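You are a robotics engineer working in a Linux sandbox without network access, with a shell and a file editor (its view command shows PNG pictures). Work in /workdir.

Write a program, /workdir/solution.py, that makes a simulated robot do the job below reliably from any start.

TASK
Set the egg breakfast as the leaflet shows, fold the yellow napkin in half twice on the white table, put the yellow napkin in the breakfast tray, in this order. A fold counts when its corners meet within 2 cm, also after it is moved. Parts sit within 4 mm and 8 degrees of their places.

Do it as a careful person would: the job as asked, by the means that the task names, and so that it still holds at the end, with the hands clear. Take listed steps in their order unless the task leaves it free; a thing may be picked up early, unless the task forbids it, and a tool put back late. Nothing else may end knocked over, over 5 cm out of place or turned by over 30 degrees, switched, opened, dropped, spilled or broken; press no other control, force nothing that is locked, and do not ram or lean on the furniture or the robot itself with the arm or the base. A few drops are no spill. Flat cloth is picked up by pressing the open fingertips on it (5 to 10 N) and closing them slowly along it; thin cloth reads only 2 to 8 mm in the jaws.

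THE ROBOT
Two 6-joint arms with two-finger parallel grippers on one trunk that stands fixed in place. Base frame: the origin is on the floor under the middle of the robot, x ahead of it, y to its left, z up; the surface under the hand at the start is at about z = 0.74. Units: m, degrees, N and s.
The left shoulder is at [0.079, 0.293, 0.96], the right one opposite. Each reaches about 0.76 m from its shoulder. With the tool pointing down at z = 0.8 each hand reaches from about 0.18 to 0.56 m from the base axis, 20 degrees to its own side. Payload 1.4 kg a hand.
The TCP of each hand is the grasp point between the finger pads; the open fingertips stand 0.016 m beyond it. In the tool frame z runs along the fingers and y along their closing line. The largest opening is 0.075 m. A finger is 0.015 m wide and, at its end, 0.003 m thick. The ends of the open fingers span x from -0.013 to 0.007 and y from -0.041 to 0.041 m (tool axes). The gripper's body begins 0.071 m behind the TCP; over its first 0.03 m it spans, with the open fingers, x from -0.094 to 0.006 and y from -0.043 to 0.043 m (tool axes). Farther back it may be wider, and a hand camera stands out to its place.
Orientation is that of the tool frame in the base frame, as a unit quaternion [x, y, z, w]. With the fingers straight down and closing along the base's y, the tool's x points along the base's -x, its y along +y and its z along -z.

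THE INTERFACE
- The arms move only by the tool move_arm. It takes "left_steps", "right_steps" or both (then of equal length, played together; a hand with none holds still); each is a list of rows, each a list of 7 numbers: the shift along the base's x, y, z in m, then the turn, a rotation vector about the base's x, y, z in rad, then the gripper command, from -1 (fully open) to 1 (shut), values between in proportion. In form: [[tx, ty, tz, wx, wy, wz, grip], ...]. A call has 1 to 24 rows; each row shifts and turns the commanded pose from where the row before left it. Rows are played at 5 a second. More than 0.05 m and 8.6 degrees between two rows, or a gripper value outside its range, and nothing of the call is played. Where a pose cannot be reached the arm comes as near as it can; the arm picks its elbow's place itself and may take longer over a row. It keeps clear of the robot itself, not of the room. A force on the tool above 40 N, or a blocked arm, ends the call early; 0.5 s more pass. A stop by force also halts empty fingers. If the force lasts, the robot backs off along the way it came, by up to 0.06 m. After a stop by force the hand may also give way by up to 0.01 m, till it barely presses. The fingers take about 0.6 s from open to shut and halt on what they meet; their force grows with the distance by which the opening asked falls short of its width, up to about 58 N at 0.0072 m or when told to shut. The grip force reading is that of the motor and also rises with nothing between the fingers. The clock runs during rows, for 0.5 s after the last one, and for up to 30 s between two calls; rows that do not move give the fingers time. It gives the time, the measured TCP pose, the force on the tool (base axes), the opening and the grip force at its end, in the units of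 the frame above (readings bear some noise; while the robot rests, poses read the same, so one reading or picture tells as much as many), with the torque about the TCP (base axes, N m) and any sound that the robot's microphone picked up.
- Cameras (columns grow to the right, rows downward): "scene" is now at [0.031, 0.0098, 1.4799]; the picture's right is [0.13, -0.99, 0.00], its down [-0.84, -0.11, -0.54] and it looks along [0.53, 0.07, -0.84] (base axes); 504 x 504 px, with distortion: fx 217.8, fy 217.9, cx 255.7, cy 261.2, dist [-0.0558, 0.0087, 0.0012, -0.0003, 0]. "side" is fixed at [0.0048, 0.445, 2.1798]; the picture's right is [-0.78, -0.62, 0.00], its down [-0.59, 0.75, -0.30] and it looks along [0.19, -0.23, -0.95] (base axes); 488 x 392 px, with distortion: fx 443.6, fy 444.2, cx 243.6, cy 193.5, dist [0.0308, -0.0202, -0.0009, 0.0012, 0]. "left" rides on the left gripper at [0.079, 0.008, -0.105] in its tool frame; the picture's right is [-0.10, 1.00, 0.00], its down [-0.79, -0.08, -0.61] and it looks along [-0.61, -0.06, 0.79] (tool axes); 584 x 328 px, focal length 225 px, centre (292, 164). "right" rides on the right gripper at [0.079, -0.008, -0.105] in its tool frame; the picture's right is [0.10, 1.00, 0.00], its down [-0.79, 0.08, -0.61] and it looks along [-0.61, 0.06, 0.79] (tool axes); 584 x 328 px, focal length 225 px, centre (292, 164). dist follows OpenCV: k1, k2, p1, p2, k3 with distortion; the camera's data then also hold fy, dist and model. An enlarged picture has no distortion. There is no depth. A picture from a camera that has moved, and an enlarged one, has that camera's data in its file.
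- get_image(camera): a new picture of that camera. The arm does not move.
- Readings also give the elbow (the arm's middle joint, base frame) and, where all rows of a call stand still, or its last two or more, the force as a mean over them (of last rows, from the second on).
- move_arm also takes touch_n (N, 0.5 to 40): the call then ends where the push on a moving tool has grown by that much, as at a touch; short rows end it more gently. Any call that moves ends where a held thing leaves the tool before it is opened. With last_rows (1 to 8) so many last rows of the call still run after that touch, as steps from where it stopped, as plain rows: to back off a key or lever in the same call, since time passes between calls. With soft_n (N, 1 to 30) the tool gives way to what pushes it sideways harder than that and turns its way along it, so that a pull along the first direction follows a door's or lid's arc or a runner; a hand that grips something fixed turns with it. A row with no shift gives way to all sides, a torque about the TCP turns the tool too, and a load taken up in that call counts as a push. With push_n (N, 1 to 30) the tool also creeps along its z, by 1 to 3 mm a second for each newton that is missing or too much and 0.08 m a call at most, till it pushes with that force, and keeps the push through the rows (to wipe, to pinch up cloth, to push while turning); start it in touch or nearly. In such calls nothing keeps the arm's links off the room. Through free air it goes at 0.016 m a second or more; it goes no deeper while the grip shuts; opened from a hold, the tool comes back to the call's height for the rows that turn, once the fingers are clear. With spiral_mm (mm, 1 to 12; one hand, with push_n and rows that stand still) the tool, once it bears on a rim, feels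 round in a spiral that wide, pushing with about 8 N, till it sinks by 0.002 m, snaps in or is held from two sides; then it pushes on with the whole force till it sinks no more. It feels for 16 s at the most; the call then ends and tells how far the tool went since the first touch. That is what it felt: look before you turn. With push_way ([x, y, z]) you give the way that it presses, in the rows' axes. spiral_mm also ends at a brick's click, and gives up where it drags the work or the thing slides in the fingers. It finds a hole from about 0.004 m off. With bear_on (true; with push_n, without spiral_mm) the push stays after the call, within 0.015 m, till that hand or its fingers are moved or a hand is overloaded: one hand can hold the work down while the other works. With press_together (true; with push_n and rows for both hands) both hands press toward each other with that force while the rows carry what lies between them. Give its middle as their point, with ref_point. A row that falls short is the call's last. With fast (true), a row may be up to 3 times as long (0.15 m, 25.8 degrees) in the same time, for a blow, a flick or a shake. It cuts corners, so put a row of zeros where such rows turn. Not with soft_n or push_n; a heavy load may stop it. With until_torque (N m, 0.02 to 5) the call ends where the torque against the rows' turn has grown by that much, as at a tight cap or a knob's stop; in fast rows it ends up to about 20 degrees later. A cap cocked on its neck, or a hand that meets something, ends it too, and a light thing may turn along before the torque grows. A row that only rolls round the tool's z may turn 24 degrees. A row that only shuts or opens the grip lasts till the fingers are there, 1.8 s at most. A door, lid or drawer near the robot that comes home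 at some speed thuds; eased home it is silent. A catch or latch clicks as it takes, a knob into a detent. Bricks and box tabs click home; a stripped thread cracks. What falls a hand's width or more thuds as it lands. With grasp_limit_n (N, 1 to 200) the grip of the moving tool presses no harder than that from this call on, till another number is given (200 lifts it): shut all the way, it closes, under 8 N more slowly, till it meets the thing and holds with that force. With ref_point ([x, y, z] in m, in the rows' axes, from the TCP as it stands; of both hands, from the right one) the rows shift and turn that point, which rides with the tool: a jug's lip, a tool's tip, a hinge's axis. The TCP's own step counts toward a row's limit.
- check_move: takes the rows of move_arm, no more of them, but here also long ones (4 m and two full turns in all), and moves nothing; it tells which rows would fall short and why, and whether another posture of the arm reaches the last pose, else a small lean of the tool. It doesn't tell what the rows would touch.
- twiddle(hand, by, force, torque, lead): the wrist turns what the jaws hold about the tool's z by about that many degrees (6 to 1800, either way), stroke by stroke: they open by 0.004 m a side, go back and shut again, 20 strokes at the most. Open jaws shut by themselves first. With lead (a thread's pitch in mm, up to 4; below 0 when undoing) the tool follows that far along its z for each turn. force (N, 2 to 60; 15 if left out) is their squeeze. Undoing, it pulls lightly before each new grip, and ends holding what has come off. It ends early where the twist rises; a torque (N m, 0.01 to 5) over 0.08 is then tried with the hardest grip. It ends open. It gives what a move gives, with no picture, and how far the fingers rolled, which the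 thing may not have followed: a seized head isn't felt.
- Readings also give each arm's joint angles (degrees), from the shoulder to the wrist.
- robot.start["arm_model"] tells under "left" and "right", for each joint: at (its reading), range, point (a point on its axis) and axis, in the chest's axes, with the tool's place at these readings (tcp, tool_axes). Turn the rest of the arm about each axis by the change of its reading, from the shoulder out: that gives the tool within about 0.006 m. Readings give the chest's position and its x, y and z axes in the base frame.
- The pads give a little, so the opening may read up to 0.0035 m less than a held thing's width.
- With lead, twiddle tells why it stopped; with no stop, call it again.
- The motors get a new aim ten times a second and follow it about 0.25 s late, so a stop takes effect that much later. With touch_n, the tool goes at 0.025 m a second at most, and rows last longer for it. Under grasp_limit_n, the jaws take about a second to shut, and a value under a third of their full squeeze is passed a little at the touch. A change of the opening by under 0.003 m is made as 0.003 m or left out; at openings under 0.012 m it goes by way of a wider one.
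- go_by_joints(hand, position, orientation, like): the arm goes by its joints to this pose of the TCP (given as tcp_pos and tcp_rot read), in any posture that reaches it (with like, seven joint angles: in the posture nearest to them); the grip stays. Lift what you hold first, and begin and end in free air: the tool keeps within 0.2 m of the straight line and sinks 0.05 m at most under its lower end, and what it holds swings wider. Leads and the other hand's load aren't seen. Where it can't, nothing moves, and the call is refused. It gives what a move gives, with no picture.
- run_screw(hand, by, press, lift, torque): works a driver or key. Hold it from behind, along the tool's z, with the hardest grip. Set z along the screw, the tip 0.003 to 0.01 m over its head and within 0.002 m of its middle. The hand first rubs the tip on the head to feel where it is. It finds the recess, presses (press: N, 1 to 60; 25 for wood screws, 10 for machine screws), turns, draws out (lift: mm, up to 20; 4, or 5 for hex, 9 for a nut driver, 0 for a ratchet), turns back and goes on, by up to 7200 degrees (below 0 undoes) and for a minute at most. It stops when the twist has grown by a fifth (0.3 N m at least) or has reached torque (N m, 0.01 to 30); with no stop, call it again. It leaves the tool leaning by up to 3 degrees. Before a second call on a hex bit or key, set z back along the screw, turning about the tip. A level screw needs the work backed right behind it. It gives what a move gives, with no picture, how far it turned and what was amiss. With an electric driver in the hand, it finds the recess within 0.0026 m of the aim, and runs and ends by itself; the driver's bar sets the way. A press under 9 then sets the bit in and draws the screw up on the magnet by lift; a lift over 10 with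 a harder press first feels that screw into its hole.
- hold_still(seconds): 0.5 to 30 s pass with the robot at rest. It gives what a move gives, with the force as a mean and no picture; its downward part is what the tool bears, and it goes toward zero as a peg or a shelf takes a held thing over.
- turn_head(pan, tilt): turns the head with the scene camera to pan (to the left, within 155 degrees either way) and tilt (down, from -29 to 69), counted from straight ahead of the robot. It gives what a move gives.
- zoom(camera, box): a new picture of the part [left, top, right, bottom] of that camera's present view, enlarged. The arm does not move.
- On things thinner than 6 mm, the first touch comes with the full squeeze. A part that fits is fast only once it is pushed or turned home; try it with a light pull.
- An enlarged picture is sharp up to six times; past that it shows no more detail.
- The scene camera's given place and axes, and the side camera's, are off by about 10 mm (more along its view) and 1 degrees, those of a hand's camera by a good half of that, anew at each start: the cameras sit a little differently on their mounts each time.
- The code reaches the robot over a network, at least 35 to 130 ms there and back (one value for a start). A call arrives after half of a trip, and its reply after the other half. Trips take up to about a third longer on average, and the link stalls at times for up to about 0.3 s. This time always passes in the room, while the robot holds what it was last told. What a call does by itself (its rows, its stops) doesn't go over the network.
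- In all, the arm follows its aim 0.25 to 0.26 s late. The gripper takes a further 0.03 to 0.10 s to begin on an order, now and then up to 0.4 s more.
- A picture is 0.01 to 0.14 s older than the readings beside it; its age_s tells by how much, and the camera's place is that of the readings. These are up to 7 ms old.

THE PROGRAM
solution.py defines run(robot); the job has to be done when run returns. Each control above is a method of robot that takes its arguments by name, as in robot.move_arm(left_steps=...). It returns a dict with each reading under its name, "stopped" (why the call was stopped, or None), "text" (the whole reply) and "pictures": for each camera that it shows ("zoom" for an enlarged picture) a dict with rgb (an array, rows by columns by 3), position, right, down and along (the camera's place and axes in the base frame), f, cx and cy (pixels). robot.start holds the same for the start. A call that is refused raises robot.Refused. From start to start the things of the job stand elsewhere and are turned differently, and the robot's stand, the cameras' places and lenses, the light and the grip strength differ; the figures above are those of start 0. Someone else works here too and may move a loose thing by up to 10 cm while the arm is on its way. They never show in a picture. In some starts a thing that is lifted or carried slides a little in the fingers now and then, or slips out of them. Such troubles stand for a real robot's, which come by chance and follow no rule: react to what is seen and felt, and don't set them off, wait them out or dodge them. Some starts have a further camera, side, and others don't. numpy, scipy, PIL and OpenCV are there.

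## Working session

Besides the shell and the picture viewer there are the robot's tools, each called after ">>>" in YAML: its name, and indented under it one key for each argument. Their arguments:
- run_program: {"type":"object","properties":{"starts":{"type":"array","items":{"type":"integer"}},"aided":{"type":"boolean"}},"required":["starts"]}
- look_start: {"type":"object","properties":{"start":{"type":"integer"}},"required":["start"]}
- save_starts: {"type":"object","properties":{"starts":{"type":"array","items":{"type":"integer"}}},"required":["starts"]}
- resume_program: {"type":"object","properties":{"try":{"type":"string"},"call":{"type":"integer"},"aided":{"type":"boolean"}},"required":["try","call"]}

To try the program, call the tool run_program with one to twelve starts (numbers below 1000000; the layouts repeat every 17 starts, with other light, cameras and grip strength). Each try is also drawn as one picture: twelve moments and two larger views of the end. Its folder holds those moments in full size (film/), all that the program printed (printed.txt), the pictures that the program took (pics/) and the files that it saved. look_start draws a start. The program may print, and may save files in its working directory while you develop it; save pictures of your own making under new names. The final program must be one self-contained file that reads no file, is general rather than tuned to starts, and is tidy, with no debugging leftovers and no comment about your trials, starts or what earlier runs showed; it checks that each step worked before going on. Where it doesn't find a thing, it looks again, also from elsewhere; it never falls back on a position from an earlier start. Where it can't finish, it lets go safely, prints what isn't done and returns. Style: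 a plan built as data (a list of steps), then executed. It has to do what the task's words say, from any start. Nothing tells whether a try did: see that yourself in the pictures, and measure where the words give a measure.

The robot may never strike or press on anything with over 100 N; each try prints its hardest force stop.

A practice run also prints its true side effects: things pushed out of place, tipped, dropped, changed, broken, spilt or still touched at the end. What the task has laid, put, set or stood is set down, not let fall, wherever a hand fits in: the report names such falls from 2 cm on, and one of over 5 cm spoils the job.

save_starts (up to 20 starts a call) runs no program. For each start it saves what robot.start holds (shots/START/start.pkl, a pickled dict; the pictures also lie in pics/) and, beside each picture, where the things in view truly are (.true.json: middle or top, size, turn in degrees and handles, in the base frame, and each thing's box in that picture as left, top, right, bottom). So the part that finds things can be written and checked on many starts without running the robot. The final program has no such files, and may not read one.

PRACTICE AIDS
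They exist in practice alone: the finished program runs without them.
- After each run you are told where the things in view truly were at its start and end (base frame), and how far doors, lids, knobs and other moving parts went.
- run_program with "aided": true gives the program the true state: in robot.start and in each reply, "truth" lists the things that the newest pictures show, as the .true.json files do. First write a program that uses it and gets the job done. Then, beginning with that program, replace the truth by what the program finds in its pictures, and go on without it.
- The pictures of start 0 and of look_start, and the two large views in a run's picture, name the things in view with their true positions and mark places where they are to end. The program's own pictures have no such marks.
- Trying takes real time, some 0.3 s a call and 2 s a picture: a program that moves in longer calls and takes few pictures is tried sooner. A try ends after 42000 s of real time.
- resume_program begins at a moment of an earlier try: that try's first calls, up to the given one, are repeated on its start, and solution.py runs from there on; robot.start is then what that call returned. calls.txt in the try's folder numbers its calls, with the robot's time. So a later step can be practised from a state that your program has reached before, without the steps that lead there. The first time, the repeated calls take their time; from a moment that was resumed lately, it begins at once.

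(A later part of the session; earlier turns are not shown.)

```bash
cd /workdir && ls -la src tmp old | head -150 && cat build.sh && wc -l src/*.py
```

```text
old:
total 96
drwxr-xr-x  2 agent agent  4096 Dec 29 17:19 .
drwxr-xr-x 11 agent agent  4096 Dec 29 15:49 ..
-rw-r--r--  1 agent agent  3667 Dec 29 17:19 p1_math.py
-rw-r--r--  1 agent agent 10774 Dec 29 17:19 p2_vision.py
-rw-r--r--  1 agent agent 12755 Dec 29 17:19 p3_shapes.py
-rw-r--r--  1 agent agent 13602 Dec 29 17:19 p4_robot.py
-rw-r--r--  1 agent agent  5009 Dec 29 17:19 p5_belief.py
-rw-r--r--  1 agent agent  3780 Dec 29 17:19 p6_find.py
-rw-r--r--  1 agent agent  5599 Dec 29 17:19 p7_cell.py
-rw-r--r--  1 agent agent 16757 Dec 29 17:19 p8_parts.py

src:
total 300
drwxr-xr-x  2 agent agent  4096 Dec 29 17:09 .
drwxr-xr-x 11 agent agent  4096 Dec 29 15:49 ..
-rw-r--r--  1 agent agent  2311 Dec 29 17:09 dev.py
-rw-r--r--  1 agent agent  1525 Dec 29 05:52 e1.py
-rw-r--r--  1 agent agent  1127 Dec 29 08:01 e10.py
-rw-r--r--  1 agent agent  3380 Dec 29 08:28 e11.py
-rw-r--r--  1 agent agent  2741 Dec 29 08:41 e12.py
-rw-r--r--  1 agent agent  1205 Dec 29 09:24 e13.py
-rw-r--r--  1 agent agent  1308 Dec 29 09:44 e14.py
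-rw-r--r--  1 agent agent  1541 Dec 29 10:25 e15.py
-rw-r--r--  1 agent agent  1006 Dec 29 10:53 e16.py
-rw-r--r--  1 agent agent  2026 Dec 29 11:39 e17.py
-rw-r--r--  1 agent agent  4358 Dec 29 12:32 e18.py
-rw-r--r--  1 agent agent  5389 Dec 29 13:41 e19.py
-rw-r--r--  1 agent agent   969 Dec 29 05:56 e2.py
-rw-r--r--  1 agent agent  5438 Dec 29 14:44 e20.py
-rw-r--r--  1 agent agent  2155 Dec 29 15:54 e21.py
-rw-r--r--  1 agent agent  1628 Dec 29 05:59 e3.py
-rw-r--r--  1 agent agent  1243 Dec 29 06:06 e4.py
-rw-r--r--  1 agent agent  1512 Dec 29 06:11 e5.py
-rw-r--r--  1 agent agent  1096 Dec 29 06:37 e6.py
-rw-r--r--  1 agent agent  1369 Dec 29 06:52 e7.py
-rw-r--r--  1 agent agent  3413 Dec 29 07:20 e8.py
-rw-r--r--  1 agent agent  2181 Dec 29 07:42 e9.py
-rw-r--r--  1 agent agent  2639 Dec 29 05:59 exp_base.py
-rw-r--r--  1 agent agent  1532 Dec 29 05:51 kin.py
-rw-r--r--  1 agent agent  4901 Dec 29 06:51 off.py
-rw-r--r--  1 agent agent  3667 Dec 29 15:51 p1_math.py
-rw-r--r--  1 agent agent 10985 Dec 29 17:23 p2_vision.py
-rw-r--r--  1 agent agent 12888 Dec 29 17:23 p3_shapes.py
-rw-r--r--  1 agent agent 14161 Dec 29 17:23 p4_robot.py
-rw-r--r--  1 agent agent  5009 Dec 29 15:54 p5_belief.py
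-rw-r--r--  1 agent agent  3780 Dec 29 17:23 p6_find.py
-rw-r--r--  1 agent agent  5638 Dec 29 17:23 p7_cell.py
-rw-r--r--  1 agent agent 21461 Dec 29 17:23 p8_parts.py
-rw-r--r--  1 agent agent  3857 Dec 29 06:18 vis0.py
-rw-r--r--  1 agent agent  7779 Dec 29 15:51 x_cloth.py
-rw-r--r--  1 agent agent  6970 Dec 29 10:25 x_cone.py
-rw-r--r--  1 agent agent 10437 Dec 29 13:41 x_f2.py
-rw-r--r--  1 agent agent  6323 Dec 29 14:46 x_f3.py
-rw-r--r--  1 agent agent  8194 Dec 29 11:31 x_face.py
-rw-r--r--  1 agent agent  2497 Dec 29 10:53 x_flap.py
-rw-r--r--  1 agent agent 10754 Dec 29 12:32 x_fold.py
-rw-r--r--  1 agent agent  2618 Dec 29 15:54 x_parts.py
-rw-r--r--  1 agent agent  9776 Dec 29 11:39 x_two.py

tmp:
total 69032
drwxr-xr-x  2 agent agent     4096 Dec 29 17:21 .
drwxr-xr-x 11 agent agent     4096 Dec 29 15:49 ..
-rw-r--r--  1 agent agent     1217 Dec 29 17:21 a.py
-rw-r--r--  1 agent agent    20076 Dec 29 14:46 a.txt
-rw-r--r--  1 agent agent      867 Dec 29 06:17 b.py
-rw-r--r--  1 agent agent    20409 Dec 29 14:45 b.txt
-rw-r--r--  1 agent agent     2876 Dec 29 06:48 bat.py
-rw-r--r--  1 agent agent     2682 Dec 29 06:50 bat2.py
-rw-r--r--  1 agent agent      606 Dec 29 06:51 bat3.py
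-rw-r--r--  1 agent agent     2248 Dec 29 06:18 c.py
-rw-r--r--  1 agent agent    97084 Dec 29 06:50 cal.pkl
-rw-r--r--  1 agent agent      602 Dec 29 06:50 close.pkl
-rw-r--r--  1 agent agent      739 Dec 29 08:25 cor.py
-rw-r--r--  1 agent agent  1653628 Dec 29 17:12 cup.png
-rw-r--r--  1 agent agent      679 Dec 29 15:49 d8.py
-rw-r--r--  1 agent agent        5 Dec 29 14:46 data.pkl
-rw-r--r--  1 agent agent  1587706 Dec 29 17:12 egg.png
-rw-r--r--  1 agent agent     1036 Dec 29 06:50 ext.py
-rw-r--r--  1 agent agent      597 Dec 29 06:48 ext2.py
-rw-r--r--  1 agent agent    18037 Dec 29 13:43 f16.txt
-rw-r--r--  1 agent agent    19138 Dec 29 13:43 f4.txt
-rw-r--r--  1 agent agent     1746 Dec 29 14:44 fake.py
-rw-r--r--  1 agent agent     1748 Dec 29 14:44 fake2.py
-rw-r--r--  1 agent agent     1193 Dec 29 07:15 feas.py
-rw-r--r--  1 agent agent     1485 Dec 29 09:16 feas2.py
-rw-r--r--  1 agent agent     1104 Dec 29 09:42 feas3.py
-rw-r--r--  1 agent agent      969 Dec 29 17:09 fine.py
-rw-r--r--  1 agent agent     2374 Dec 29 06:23 fing.pkl
-rw-r--r--  1 agent agent     4584 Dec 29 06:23 fing.py
-rw-r--r--  1 agent agent      781 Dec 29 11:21 g.py
-rw-r--r--  1 agent agent     1335 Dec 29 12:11 g2.py
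-rw-r--r--  1 agent agent      735 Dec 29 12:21 g3.py
-rw-r--r--  1 agent agent      853 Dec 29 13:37 geo.py
-rw-r--r--  1 agent agent   250792 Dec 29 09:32 guard.pkl
-rw-r--r--  1 agent agent      892 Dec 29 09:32 guard.py
-rw-r--r--  1 agent agent     1868 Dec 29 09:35 guard2.py
-rw-r--r--  1 agent agent     1072 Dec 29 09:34 guard3.py
-rw-r--r--  1 agent agent      671 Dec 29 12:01 h.py
-rw-r--r--  1 agent agent     2012 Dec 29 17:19 ih.py
-rw-r--r--  1 agent agent      605 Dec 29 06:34 k.py
-rw-r--r--  1 agent agent     1219 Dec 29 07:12 kp.py
-rw-r--r--  1 agent agent     1984 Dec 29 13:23 lab.py
-rw-r--r--  1 agent agent      836 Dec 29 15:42 late.py
-rwxr-xr-x  1 agent agent      224 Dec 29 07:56 lg.sh
-rw-r--r--  1 agent agent   114521 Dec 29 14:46 log.pkl
-rw-r--r--  1 agent agent     9731 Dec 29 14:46 log.txt
-rw-r--r--  1 agent agent   808941 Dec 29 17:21 m.png
-rw-r--r--  1 agent agent  1190410 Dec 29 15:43 m2.png
-rw-r--r--  1 agent agent  1637534 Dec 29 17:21 n.png
-rw-r--r--  1 agent agent     1283 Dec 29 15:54 pl.py
-rw-r--r--  1 agent agent      953 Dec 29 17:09 pv.py
-rw-r--r--  1 agent agent      981 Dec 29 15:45 s1.py
-rw-r--r--  1 agent agent      501 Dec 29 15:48 s2.py
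-rw-r--r--  1 agent agent      529 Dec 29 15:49 s3.py
-rw-r--r--  1 agent agent      846 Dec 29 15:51 s4.py
-rw-r--r--  1 agent agent     3484 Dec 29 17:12 sf.py
-rw-r--r--  1 agent agent     1170 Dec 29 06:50 sf2.py
-rw-r--r--  1 agent agent  1734702 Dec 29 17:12 shaker.png
-rw-r--r--  1 agent agent      676 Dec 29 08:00 sp.py
-rw-r--r--  1 agent agent      901 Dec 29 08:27 tab.py
-rw-r--r--  1 agent agent 61289370 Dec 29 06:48 traypics.pkl
-rw-r--r--  1 agent agent     1045 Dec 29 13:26 tw.py
-rw-r--r--  1 agent agent      350 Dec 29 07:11 v.py
-rw-r--r--  1 agent agent      801 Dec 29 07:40 z.py
-rw-r--r--  1 agent agent      484 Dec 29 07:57 zz.py
#!/bin/bash
cd /workdir
if [ -z "$1" ]; then cat src/p[0-9]*.py > solution.py; else cat src/p[0-9]*.py src/dev.py "$@" > solution.py; fi
python3 - <<'P'
import ast,collections
t=ast.parse(open('solution.py').read()); n=collections.Counter()
for s in t.body:
    if isinstance(s,(ast.FunctionDef,ast.ClassDef)): n[s.name]+=1
    elif isinstance(s,ast.Assign):
        for x in s.targets:
            for y in ast.walk(x):
                if isinstance(y,ast.Name) and isinstance(y.ctx,ast.Store): n[y.id]+=1
print('duplicates:',[k for k,v in n.items() if v>1])
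P
wc -l solution.py
    34 src/dev.py
    25 src/e1.py
    21 src/e10.py
    51 src/e11.py
    38 src/e12.py
    17 src/e13.py
    18 src/e14.py
    19 src/e15.py
    14 src/e16.py
    22 src/e17.py
    53 src/e18.py
    66 src/e19.py
    22 src/e2.py
    68 src/e20.py
    26 src/e21.py
    31 src/e3.py
    23 src/e4.py
    23 src/e5.py
    22 src/e6.py
    22 src/e7.py
    52 src/e8.py
    34 src/e9.py
    52 src/exp_base.py
    32 src/kin.py
    78 src/off.py
   135 src/p1_math.py
   239 src/p2_vision.py
   250 src/p3_shapes.py
   274 src/p4_robot.py
   101 src/p5_belief.py
    67 src/p6_find.py
   126 src/p7_cell.py
   399 src/p8_parts.py
    78 src/vis0.py
   119 src/x_cloth.py
    88 src/x_cone.py
   106 src/x_f2.py
    56 src/x_f3.py
   105 src/x_face.py
    30 src/x_flap.py
   130 src/x_fold.py
    35 src/x_parts.py
   107 src/x_two.py
  3308 total
```

```bash
cd /workdir && cat src/p8_parts.py
```

```text
# ---------------------------------------------------------------- setting the parts

class Part(Thing):
    """A thing to be set, with the grip force that it bears and what is known of its pose."""

    def __init__(self, name, shape, squeeze):
        super().__init__(shape, None)
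        self.name, self.squeeze = name, squeeze
        self.doubt, self.score, self.seat, self.mistakes = None, 1.0, None, []


class Seat:
    """A place in the tray's frame.

    A part enters it from `rim` above, and `hidden` of its height is then covered.  The part's foot has to be
    wedged into a seat that is `snug`.
    """

    def __init__(self, T, rim, hidden=-1.0, snug=False):
        self.pose, self.rim, self.hidden, self.snug = T, rim, hidden, snug


def hover(T):
    """The pose from which the hand looks at a thing, and goes straight to its grip at T."""
    return shifted(T, 25 * MM * Z - 35 * MM * T[:3, 2])


def tips(angles, ways=6):
    """Rotation vectors that tip a thing by some angles to all sides, and the one that doesn't."""
    return np.array([0 * X] + [angle * DEG * level(2 * np.pi * k / ways) for angle in angles for k in range(ways)])


class Setter:
    """Finds the parts, and sets them in the tray with the right hand."""

    def __init__(self, cell, parts):
        self.cell, self.body, self.belief, self.arm = cell, cell.body, cell.belief, cell.body.right
        self.parts, self.views = parts, []
        cell.things += parts

    # ---- seeing from afar

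    def veil(self, picture, behind=None):
        """Rules out what the parts cover: all of them, or those that are nearer than one and not under it."""
        for part in self.parts:
            if part.pose is not None and part is not behind:
                if behind is None or (norm(part.middle - picture.eye) < norm(behind.middle - picture.eye) and
                                      norm(part.middle[:2] - behind.middle[:2]) > 0.015):
                    picture.block(part.surface, 1.5 * MM * picture.scale(part.middle))

    def survey(self):
        """Brings the tray's and the loose parts' poses up to date from the scene camera."""
        cell, belief = self.cell, self.belief
        self.withdraw()
        cell.park(*self.body.arms)
        tray = cell.tray_picture(belief.tray)
        self.veil(tray)
        belief.loosen_tray()
        if not belief.see_tray(None, [tray], 8 * MM):
            cell.find_tray()
            tray = cell.tray_picture(belief.tray)
        x, y = belief.tray[:2, 3]
        tray.blocked[:] = 0
        self.views = [tray, belief.look(None, box(x - 0.19, x + 0.2, y - 0.53, y - 0.11, TABLE, TABLE + 0.05))]
        for part in self.parts:
            part.pose = belief.tray @ part.seat.pose if part.seat else None
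        self.search(self.views)

    def view_of(self, part):
        """The scene picture that has a part nearest its middle."""
        return min(self.views, key=lambda p: np.abs(p.project(part.middle) / p.size - 0.5).max())

    def search(self, pictures):
        """Looks all over the pictures for the parts that are lost, and takes the clearest finds first."""
        lost = [part for part in self.parts if part.pose is None]
        nearest = self.belief.tray[0, 3] - TRAY.HALF[1] - 0.03
        finds = [(fit, shape) for shape in {part.shape for part in lost} for picture in pictures
                 for fit in scan(picture, picture.white() if picture is pictures[-1] else self.cell.white, shape, nearest)]
        for fit, shape in sorted(finds, key=lambda find: -find[0].score):
            part = next((part for part in lost if part.shape is shape and part.pose is None), None)
            if part and fit.score > 0.35:
                middle = apply(fit.pose, shape.middle)
                taken = [other.middle for other in self.parts if other.pose is not None] + part.mistakes
                if all(norm(middle - place) > 0.03 for place in taken):
                    part.pose, part.doubt, part.score = fit.pose, None, fit.score

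    # ---- seeing from the hand

    def close_up(self, points, margin):
        """An enlarged picture from the hand that holds the points with a margin."""
        return self.belief.look(self.arm, lattice(points[::5], box(*[-margin, margin] * 3)))

    def inspect(self, part):
        """Finds a part that was seen from afar again, in the stance that both cameras bear out."""
        picture, scene, shape, middle = self.close_up(part.surface, 15 * MM), self.view_of(part), part.shape, part.middle
        self.veil(picture, part)
        guesses = [held_at(middle, T[:3, :3], shape.middle) for T in shape.stances()]
        if not isinstance(shape, Egg):
            guesses = [max(guesses, key=lambda T: -norm(shape.miss(part.pose, T)[1]))]
        afar = [Fit(shape, [scene], T, resting_doubt(shape, T, 5 * MM), 4 * MM, middle) for T in guesses]
        afar = sorted(afar, key=lambda fit: -fit.support)[:4]
        wide = spread(np.array([7, 7, 4]) * MM, 0.5 * DEG)
        near = [seek(picture, shape, fit.pose, fit.covariance + wide, middle, 18 * MM) for fit in afar]
        _, fit = max(zip(afar, near), key=lambda fits: sum(fit.support - fit.strain / 300 for fit in fits))
        if fit.support < 0.4 or fit.count < 25:
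            part.mistakes.append(middle)
            raise Trouble(f'the {part.name} is not where it was seen')
        part.pose, part.doubt = fit.pose, fit.covariance

    def follow(self, part, reach):
        """Fits a resting part anew, after the hand has moved."""
        shape = Sunk(part.shape, part.seat.hidden) if part.seat else part.shape
        picture = self.close_up(part.surface, reach + 6 * MM)
        self.veil(picture, part)
        across = unit(np.cross(part.middle - picture.eye, Z))
        fit = seek(picture, shape, part.pose, part.doubt + spread(reach / 2, 0.4 * DEG), part.middle, reach,
                   (across, unit(np.cross(across, part.middle - picture.eye))))
        if fit.support < 0.3:
            raise Trouble(f'the {part.name} is not where it should be')
        part.pose, part.doubt = fit.pose, fit.covariance

    def on_tray(self, picture):
        """Corrects a picture's pose by the tray in it, and returns that correction."""
        before, blocked = picture.pose, picture.blocked.copy()
        self.veil(picture)
        if not self.belief.see_tray(self.arm, [picture], 6 * MM):
            raise Trouble('the tray is not where it was')
        picture.blocked = blocked
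        return picture.pose @ inv(before)

    def seat_view(self, part, seat):
        """A close-up of a part together with its seat's surroundings."""
        floor = box(-0.022, 0.022, -0.022, 0.022) + (self.belief.tray @ seat.pose)[:3, 3] * [1, 1, 0]
        picture = self.close_up(np.vstack([part.surface, floor.repeat(5, 0)]), 12 * MM)
        self.veil(picture, part)
        return picture

    def sight(self, part, seat, hidden=-1.0):
        """Sees how the part lies in the fingers, and where that puts it over the tray."""
        arm, shape = self.arm, Sunk(part.shape, hidden)
        part.pose = arm.pose @ arm.load.pose
        picture, tool = self.seat_view(part, seat), arm.pose
        T, pad, axis = tool @ arm.load.pose, apply(tool, 9 * MM * Z), tool[:3, 1]
        across = unit(np.cross(axis, pad - picture.eye))
        frame = np.c_[across, axis, np.cross(across, axis)]
        fits = []
        for reach, turn in ((6 * MM, 5 * DEG), (16 * MM, 14 * DEG)):
            doubt = spread([reach / 2, 0.6 * MM, reach / 3], [1 * DEG, turn / 2, 1 * DEG], frame)
            fits.append(seek(picture, shape, T, doubt, pad, reach, frame.T[::2], np.arange(-2, 3)[:, None] * turn * axis))
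            if fits[0].support > 0.8 * part.score:
                break
        fit = fits[-1] if fits[-1].support > fits[0].support + 0.1 else fits[0]
        if fit.support < 0.25:
            raise Trouble(f'the {part.name} does not show in the fingers')
        arm.load.pose, part.pose, part.score = inv(tool) @ fit.pose, fit.pose, fit.support
        part.pose = self.on_tray(picture) @ fit.pose

    def check(self, part, seat):
        """Sees how a part that was let go has come to rest in its seat."""
        part.pose, shape = self.belief.tray @ seat.pose, part.shape
        picture = self.seat_view(part, seat)
        self.on_tray(picture)
        T, pivot, turns = self.belief.tray @ seat.pose, shape.middle, tips([])
        doubt = spread(np.array([3, 3, 2]) * MM, np.array([6, 6, 12]) * DEG)
        if isinstance(shape, Egg) and seat.rim:
            doubt, pivot, turns = spread(0.6 * MM, 10 * DEG), shape.BALL, tips([10, 22])
        elif seat.snug:
            doubt, turns = spread(2 * MM, 5 * DEG), tips([11])
        fit = seek(picture, Sunk(shape, seat.hidden), T, doubt, apply(T, pivot), 3 * np.sqrt(doubt[0, 0]), turns=turns)
        if fit.support < 0.35:
            raise Trouble(f'the {part.name} has not stayed where it was put')
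        part.pose, part.doubt, part.seat = fit.pose, fit.covariance, seat

    def sits(self, part, seat):
        if part.seat is not seat:
            return False
        goal = self.belief.tray @ seat.pose
        return norm(part.middle - apply(goal, part.shape.middle)) < 3 * MM and norm(part.shape.miss(part.pose, goal)[1]) < 5.5 * DEG

    # ---- planning

    def opening(self, part):
        return part.shape.width + 14 * MM

    def leaning(self, part, place, angle, back, height):
        """The motion that tips a part at a place towards the robot, sets it back from there and raises it."""
        way = unit((self.arm.base - place) * [1, 1, 0])
        return nudge(np.r_[height * Z - back * way, angle * np.cross(Z, way)], place + part.shape.r[0] * way)

    def rating(self, part, U, place, seat, bound=np.inf):
        """The cost of the tool's pose U for picking a part at a place, or for putting it in a seat there."""
        arm = self.arm
        poses = [U, hover(U)] + ([self.leaning(part, place, 8 * DEG, 6 * MM, 3 * MM) @ U] if seat and seat.snug else [])
        margin, q = min(map(arm.margin, poses + [shifted(U, 0.03 * Z)])), arm.inverse(U)
        cost = (max(0, 12 * DEG - margin) / (4 * DEG)) ** 2 + (max(0, 22 * MM - arm.slack(U)) / (5 * MM)) ** 2
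        cost += (q[4] / (40 * DEG)) ** 2 + (q[5] / (70 * DEG)) ** 2
        if margin < 1.5 * DEG or cost > bound:
            return np.inf
        without = [part] + [other for other in self.parts if other.seat and norm(other.middle[:2] - place[:2]) < 0.015]
        room = min([self.cell.clearance(arm, P, self.opening(part), without, loaded=False)
                    for P in poses + [blend(U, poses[1], 0.3)]] + [arm.guard(P) - 5 * MM for P in poses])
        return cost + (max(0, 9 * MM - room) / (2.5 * MM)) ** 2 if room > -1 * MM else np.inf

    def reach(self, part, hold, seat=None, T=None):
        """The cost and the best pose of the tool that has this hold on a part: in a seat, or at T."""
        best = np.inf, None
        for turned, cost in part.shape.turns(self.belief.tray @ seat.pose if seat else T, bool(seat)):
            cost += self.rating(part, turned @ hold, turned[:3, 3], seat, best[0] - cost)
            if cost < best[0]:
                best = cost, turned @ hold
        return best

    def ways(self, part, seat=None, T=None):
        """For each hold, what reach gives, with the hold's own cost shared between picking and placing."""
        found = [self.reach(part, hold, seat, T) + (cost,) for hold, cost in part.shape.holds()]
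        return [(cost + own / 2, U) for cost, U, own in found]

    def stops(self, part):
        """Places in the tray's bed where a part can be laid for a while."""
        stances = part.shape.stances()
        for spot in lattice([-0.05 * X, 0.05 * X], np.array([-0.05, 0.05])[:, None] * Y) + TRAY.BED:
            for stance in stances[:len(stances) % 12] + stances[len(stances) % 12::len(stances) // 12]:
                yield Seat(shifted(stance, spot), 0)

    def plan(self, part, seat):
        """The tool's poses for picking and placing a part, and the seat.

        A part that can't be brought to its seat in one grip is first laid in the tray's bed, the right way round.
        """
        def cheapest(picks, places):
            return min(((a[0] + b[0], a[1], b[1]) for a, b in zip(picks, places)), key=lambda way: way[0])

        picks, places = self.ways(part, T=part.pose), self.ways(part, seat)
        best = cheapest(picks, places) + (seat,)
        for stop in self.stops(part) if best[0] > 30 else ():
            later = min(cost if U is None else cost + self.reach(part, hold, T=self.belief.tray @ stop.pose)[0]
                        for (hold, _), (cost, U) in zip(part.shape.holds(), places))
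            if later + 10 < best[0]:
                cost, pick, place = cheapest(picks, self.ways(part, stop))
                best = min(best, (cost + later + 10, pick, place, stop), key=lambda way: way[0])
        if best[0] == np.inf:
            raise Trouble(f'there is no way to grip the {part.name}')
        return best[1:]

    # ---- doing

    def pick(self, part, seat):
        """Takes a part, and returns the seat and the tool's pose for placing it."""
        arm, body, opening = self.arm, self.body, self.opening(part)
        grip, place, stop = self.plan(part, seat)
        for k in range(3):
            above = hover(grip)
            if k and norm(arm.target[:3, 3] - above[:3, 3]) < 0.02 and norm(rotvec(above @ inv(arm.target))) < 25 * DEG:
                break
            self.withdraw()
            self.cell.travel({arm: self.raised(above, 0.03)}, {arm: opening})
            body.move({arm: arm.line(above, 0.09)}, rest=1)
            if part.doubt is None:
                self.inspect(part)
            else:
                self.follow(part, 8 * MM)
            grip, place, stop = self.plan(part, seat)
        spot = apply(inv(grip) @ part.pose, part.shape.waist)
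        body.move({arm: arm.line(hover(grip), 0.08) + arm.line(blend(grip, hover(grip), 0.15), 0.07, hover(grip))}, rest=1)
        for k in range(4):
            self.follow(part, 5 * MM)
            grip = held_at(apply(part.pose, part.shape.waist), self.square(part, grip), spot)
            if k == 3 or norm(grip[:3, 3] - arm.pose[:3, 3]) < (1.5 + 0.5 * k) * MM:
                break
            body.adjust(arm, grip)
        held, part.seat, part.score = inv(arm.pose) @ part.pose, None, 0.7
        body.grip(arm, 0, 2, grasp_limit_n=part.squeeze)
        if not -5 * MM < arm.gap - part.shape.width < 3 * MM:
            raise Trouble(f'the {part.name} is not in the fingers')
        arm.load = Thing(part.shape, shifted(held, -apply(held, part.shape.waist)[1] * Y))
        return stop, place

    def square(self, part, T):
        """The tool's rotation, corrected so that the closing line lies across the part's axis."""
        axis = part.pose[:3, 0 if part.shape is SPOON else 2]
        return rot(between(T[:3, 1], unit(T[:3, 1] - (T[:3, 1] @ axis) * axis))) @ T[:3, :3]

    def raised(self, T, by):
        """A pose that much higher, drawn back as far as it takes to stay in reach."""
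        back = unit((self.arm.base - T[:3, 3]) * [1, 1, 0])
        options = [shifted(T, by * Z + step * back) for step in np.arange(0, 0.05, 0.01)]
        return next((U for U in options if self.arm.margin(U) > 2 * DEG), T)

    def withdraw(self):
        """Lifts the hand clear of the things if it is down among them."""
        arm = self.arm
        if arm.target[2, 3] < SAFE - 0.03:
            self.body.move({arm: arm.line(self.raised(arm.target, SAFE - 0.02 - arm.target[2, 3]), 0.1)})

    def carry(self, part, T):
        """Carries the part to the tool pose T, no higher than it takes to pass all else."""
        arm, routes = self.arm, []
        for height in (0.04, 0.06, 0.085, 0.11):
            lifts = [max(TABLE + height - apply(U, arm.load.surface)[:, 2].min(), least)
                     for U, least in ((arm.target, 0.025), (T, 0))]
            start, end = self.raised(arm.target, lifts[0]), self.raised(T, lifts[1])
            swing = arm.sweep(end, 0.14, start=start)
            room = min(min(self.cell.clearance(arm, U, part.shape.width, [part]), arm.guard(U)) for U in swing)
            routes.append((min(room, 12 * MM), arm.line(start, 0.07) + swing + arm.line(T, 0.08, end)))
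            if room > 12 * MM:
                break
        self.body.move({arm: max(routes, key=lambda route: route[0])[1]}, rest=1)

    def seated(self, part, seat):
        """The tool's pose that takes the part from where it was just seen into its seat."""
        shift, turn = part.shape.miss(part.pose, self.belief.tray @ seat.pose)
        return nudge(np.r_[shift, turn], apply(part.pose, part.shape.waist * (part.shape is SPOON))) @ self.arm.pose

    def hold_over(self, part, seat, offset, within):
        """Brings the part to rest at an offset from its seat, a motion, while the hand's camera watches both."""
        for k in range(6):
            T = offset @ self.seated(part, seat)
            miss = motion(T @ inv(self.arm.pose), part.pose[:3, 3])
            if k and norm(miss[:3] * [1, 1, 0.5]) < within + 0.2 * k * MM and norm(miss[3:]) < 2.5 * DEG:
                break
            self.body.adjust(self.arm, T)
            self.sight(part, seat)

    def wedge(self, part, seat):
        """Dips the leaning part's foot into the ring, draws it against the near wall and rights it there."""
        arm, place = self.arm, (self.belief.tray @ seat.pose)[:3, 3]
        self.hold_over(part, seat, self.leaning(part, place, 8 * DEG, 6 * MM, seat.rim + 5 * MM), 2 * MM)
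        home, pull = self.seated(part, seat), 2.2 * unit((arm.base - place) * [1, 1, 0])
        stages = [(4, 8, 6, 2.5, 0 * pull), (3, 8, 0, 2.5, 0 * pull), (2, 8, 0, 2.5, pull), (6, 0, 0, 0, pull), (2, 0, 0, 0, pull - Z)]
        path, pushes, arm.goal = [arm.pose], [0 * pull], arm.q
        for rows, angle, back, height, push in stages:
            T, shares = self.leaning(part, place, angle * DEG, back * MM, height * MM) @ home, np.arange(1, rows + 1) / rows
            path, pushes = path + [blend(path[-1], T, s) for s in shares], pushes + [pushes[-1] + s * (push - pushes[-1]) for s in shares]
        self.body.move({arm: path[1:]}, pushes=pushes[1:], free=False)

    def lower(self, part, seat):
        """Lowers the part straight into a seat that has room for it."""
        self.hold_over(part, seat, pose((seat.rim + 4 * MM) * Z), (0.7 if seat.rim else 3) * MM)
        self.body.adjust(self.arm, self.seated(part, seat), speed=0.02, free=False)

    def place(self, part, seat, T):
        """Puts the part in its seat, lets go and looks at the result."""
        arm = self.arm
        self.carry(part, shifted(T, (seat.rim + 20 * MM) * Z))
        self.sight(part, seat)
        if self.rating(part, self.seated(part, seat), (self.belief.tray @ seat.pose)[:3, 3], seat) == np.inf:
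            _, T = self.reach(part, inv(arm.load.pose), seat)
            if T is None:
                raise Trouble(f'the {part.name} lies badly in the fingers')
            self.carry(part, shifted(T, (seat.rim + 20 * MM) * Z))
            self.sight(part, seat)
        for _ in range(4):
            (self.wedge if seat.snug else self.lower)(part, seat)
            self.sight(part, seat, seat.hidden)
            if arm.pose[2, 3] - self.seated(part, seat)[2, 3] < 2.8 * MM:
                self.let_go()
                return self.check(part, seat)
            self.body.adjust(arm, shifted(arm.pose, (seat.rim + 4 * MM) * Z), free=False)
            self.sight(part, seat)
        raise Trouble(f'the {part.name} does not go into its place')

    def let_go(self):
        """Eases off the arm, opens the fingers and draws back."""
        arm = self.arm
        arm.goal, arm.way = arm.q, np.zeros(6)
        self.body.move({arm: [arm.pose] * 4}, {arm: np.linspace(arm.gap, arm.gap + 11 * MM, 5)[[0, 1, 2, 4]]}, free=False)
        arm.load, arm.goal = None, arm.q
        up = shifted(arm.pose, 0.012 * Z)
        self.body.move({arm: arm.line(up, 0.04) + arm.line(hover(arm.pose), 0.07, up)}, rest=1, free=False)

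    def give_up(self, part):
        """Frees the hand after a trouble: what it still holds is laid in the tray's bed."""
        arm = self.arm
        if arm.load and arm.gap > part.shape.width - 8 * MM:
            options = [self.reach(part, inv(arm.load.pose), stop) for stop in self.stops(part)]
            _, T = min(options, key=lambda option: option[0])
            if T is None:
                bed = apply(self.belief.tray, TRAY.BED) - arm.pose[:3, 3] * [1, 1, 0]
                T = shifted(arm.pose, bed - apply(arm.pose, arm.load.surface)[:, 2].min() * Z)
            self.carry(part, shifted(T, 10 * MM * Z))
            self.body.adjust(arm, T, speed=0.02, free=False)
        if arm.opening == 0:
            self.let_go()
        part.pose = part.seat = None

    def set(self, part, seat):
        """Brings a part into its seat, whatever way it lies."""
        for _ in range(7):
            try:
                if part.pose is None:
                    self.survey()
                if part.pose is not None:
                    self.place(part, *self.pick(part, seat))
            except Trouble:
                self.give_up(part)
            if self.sits(part, seat):
                return
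        raise Trouble(f'the {part.name} is not in its place')
```

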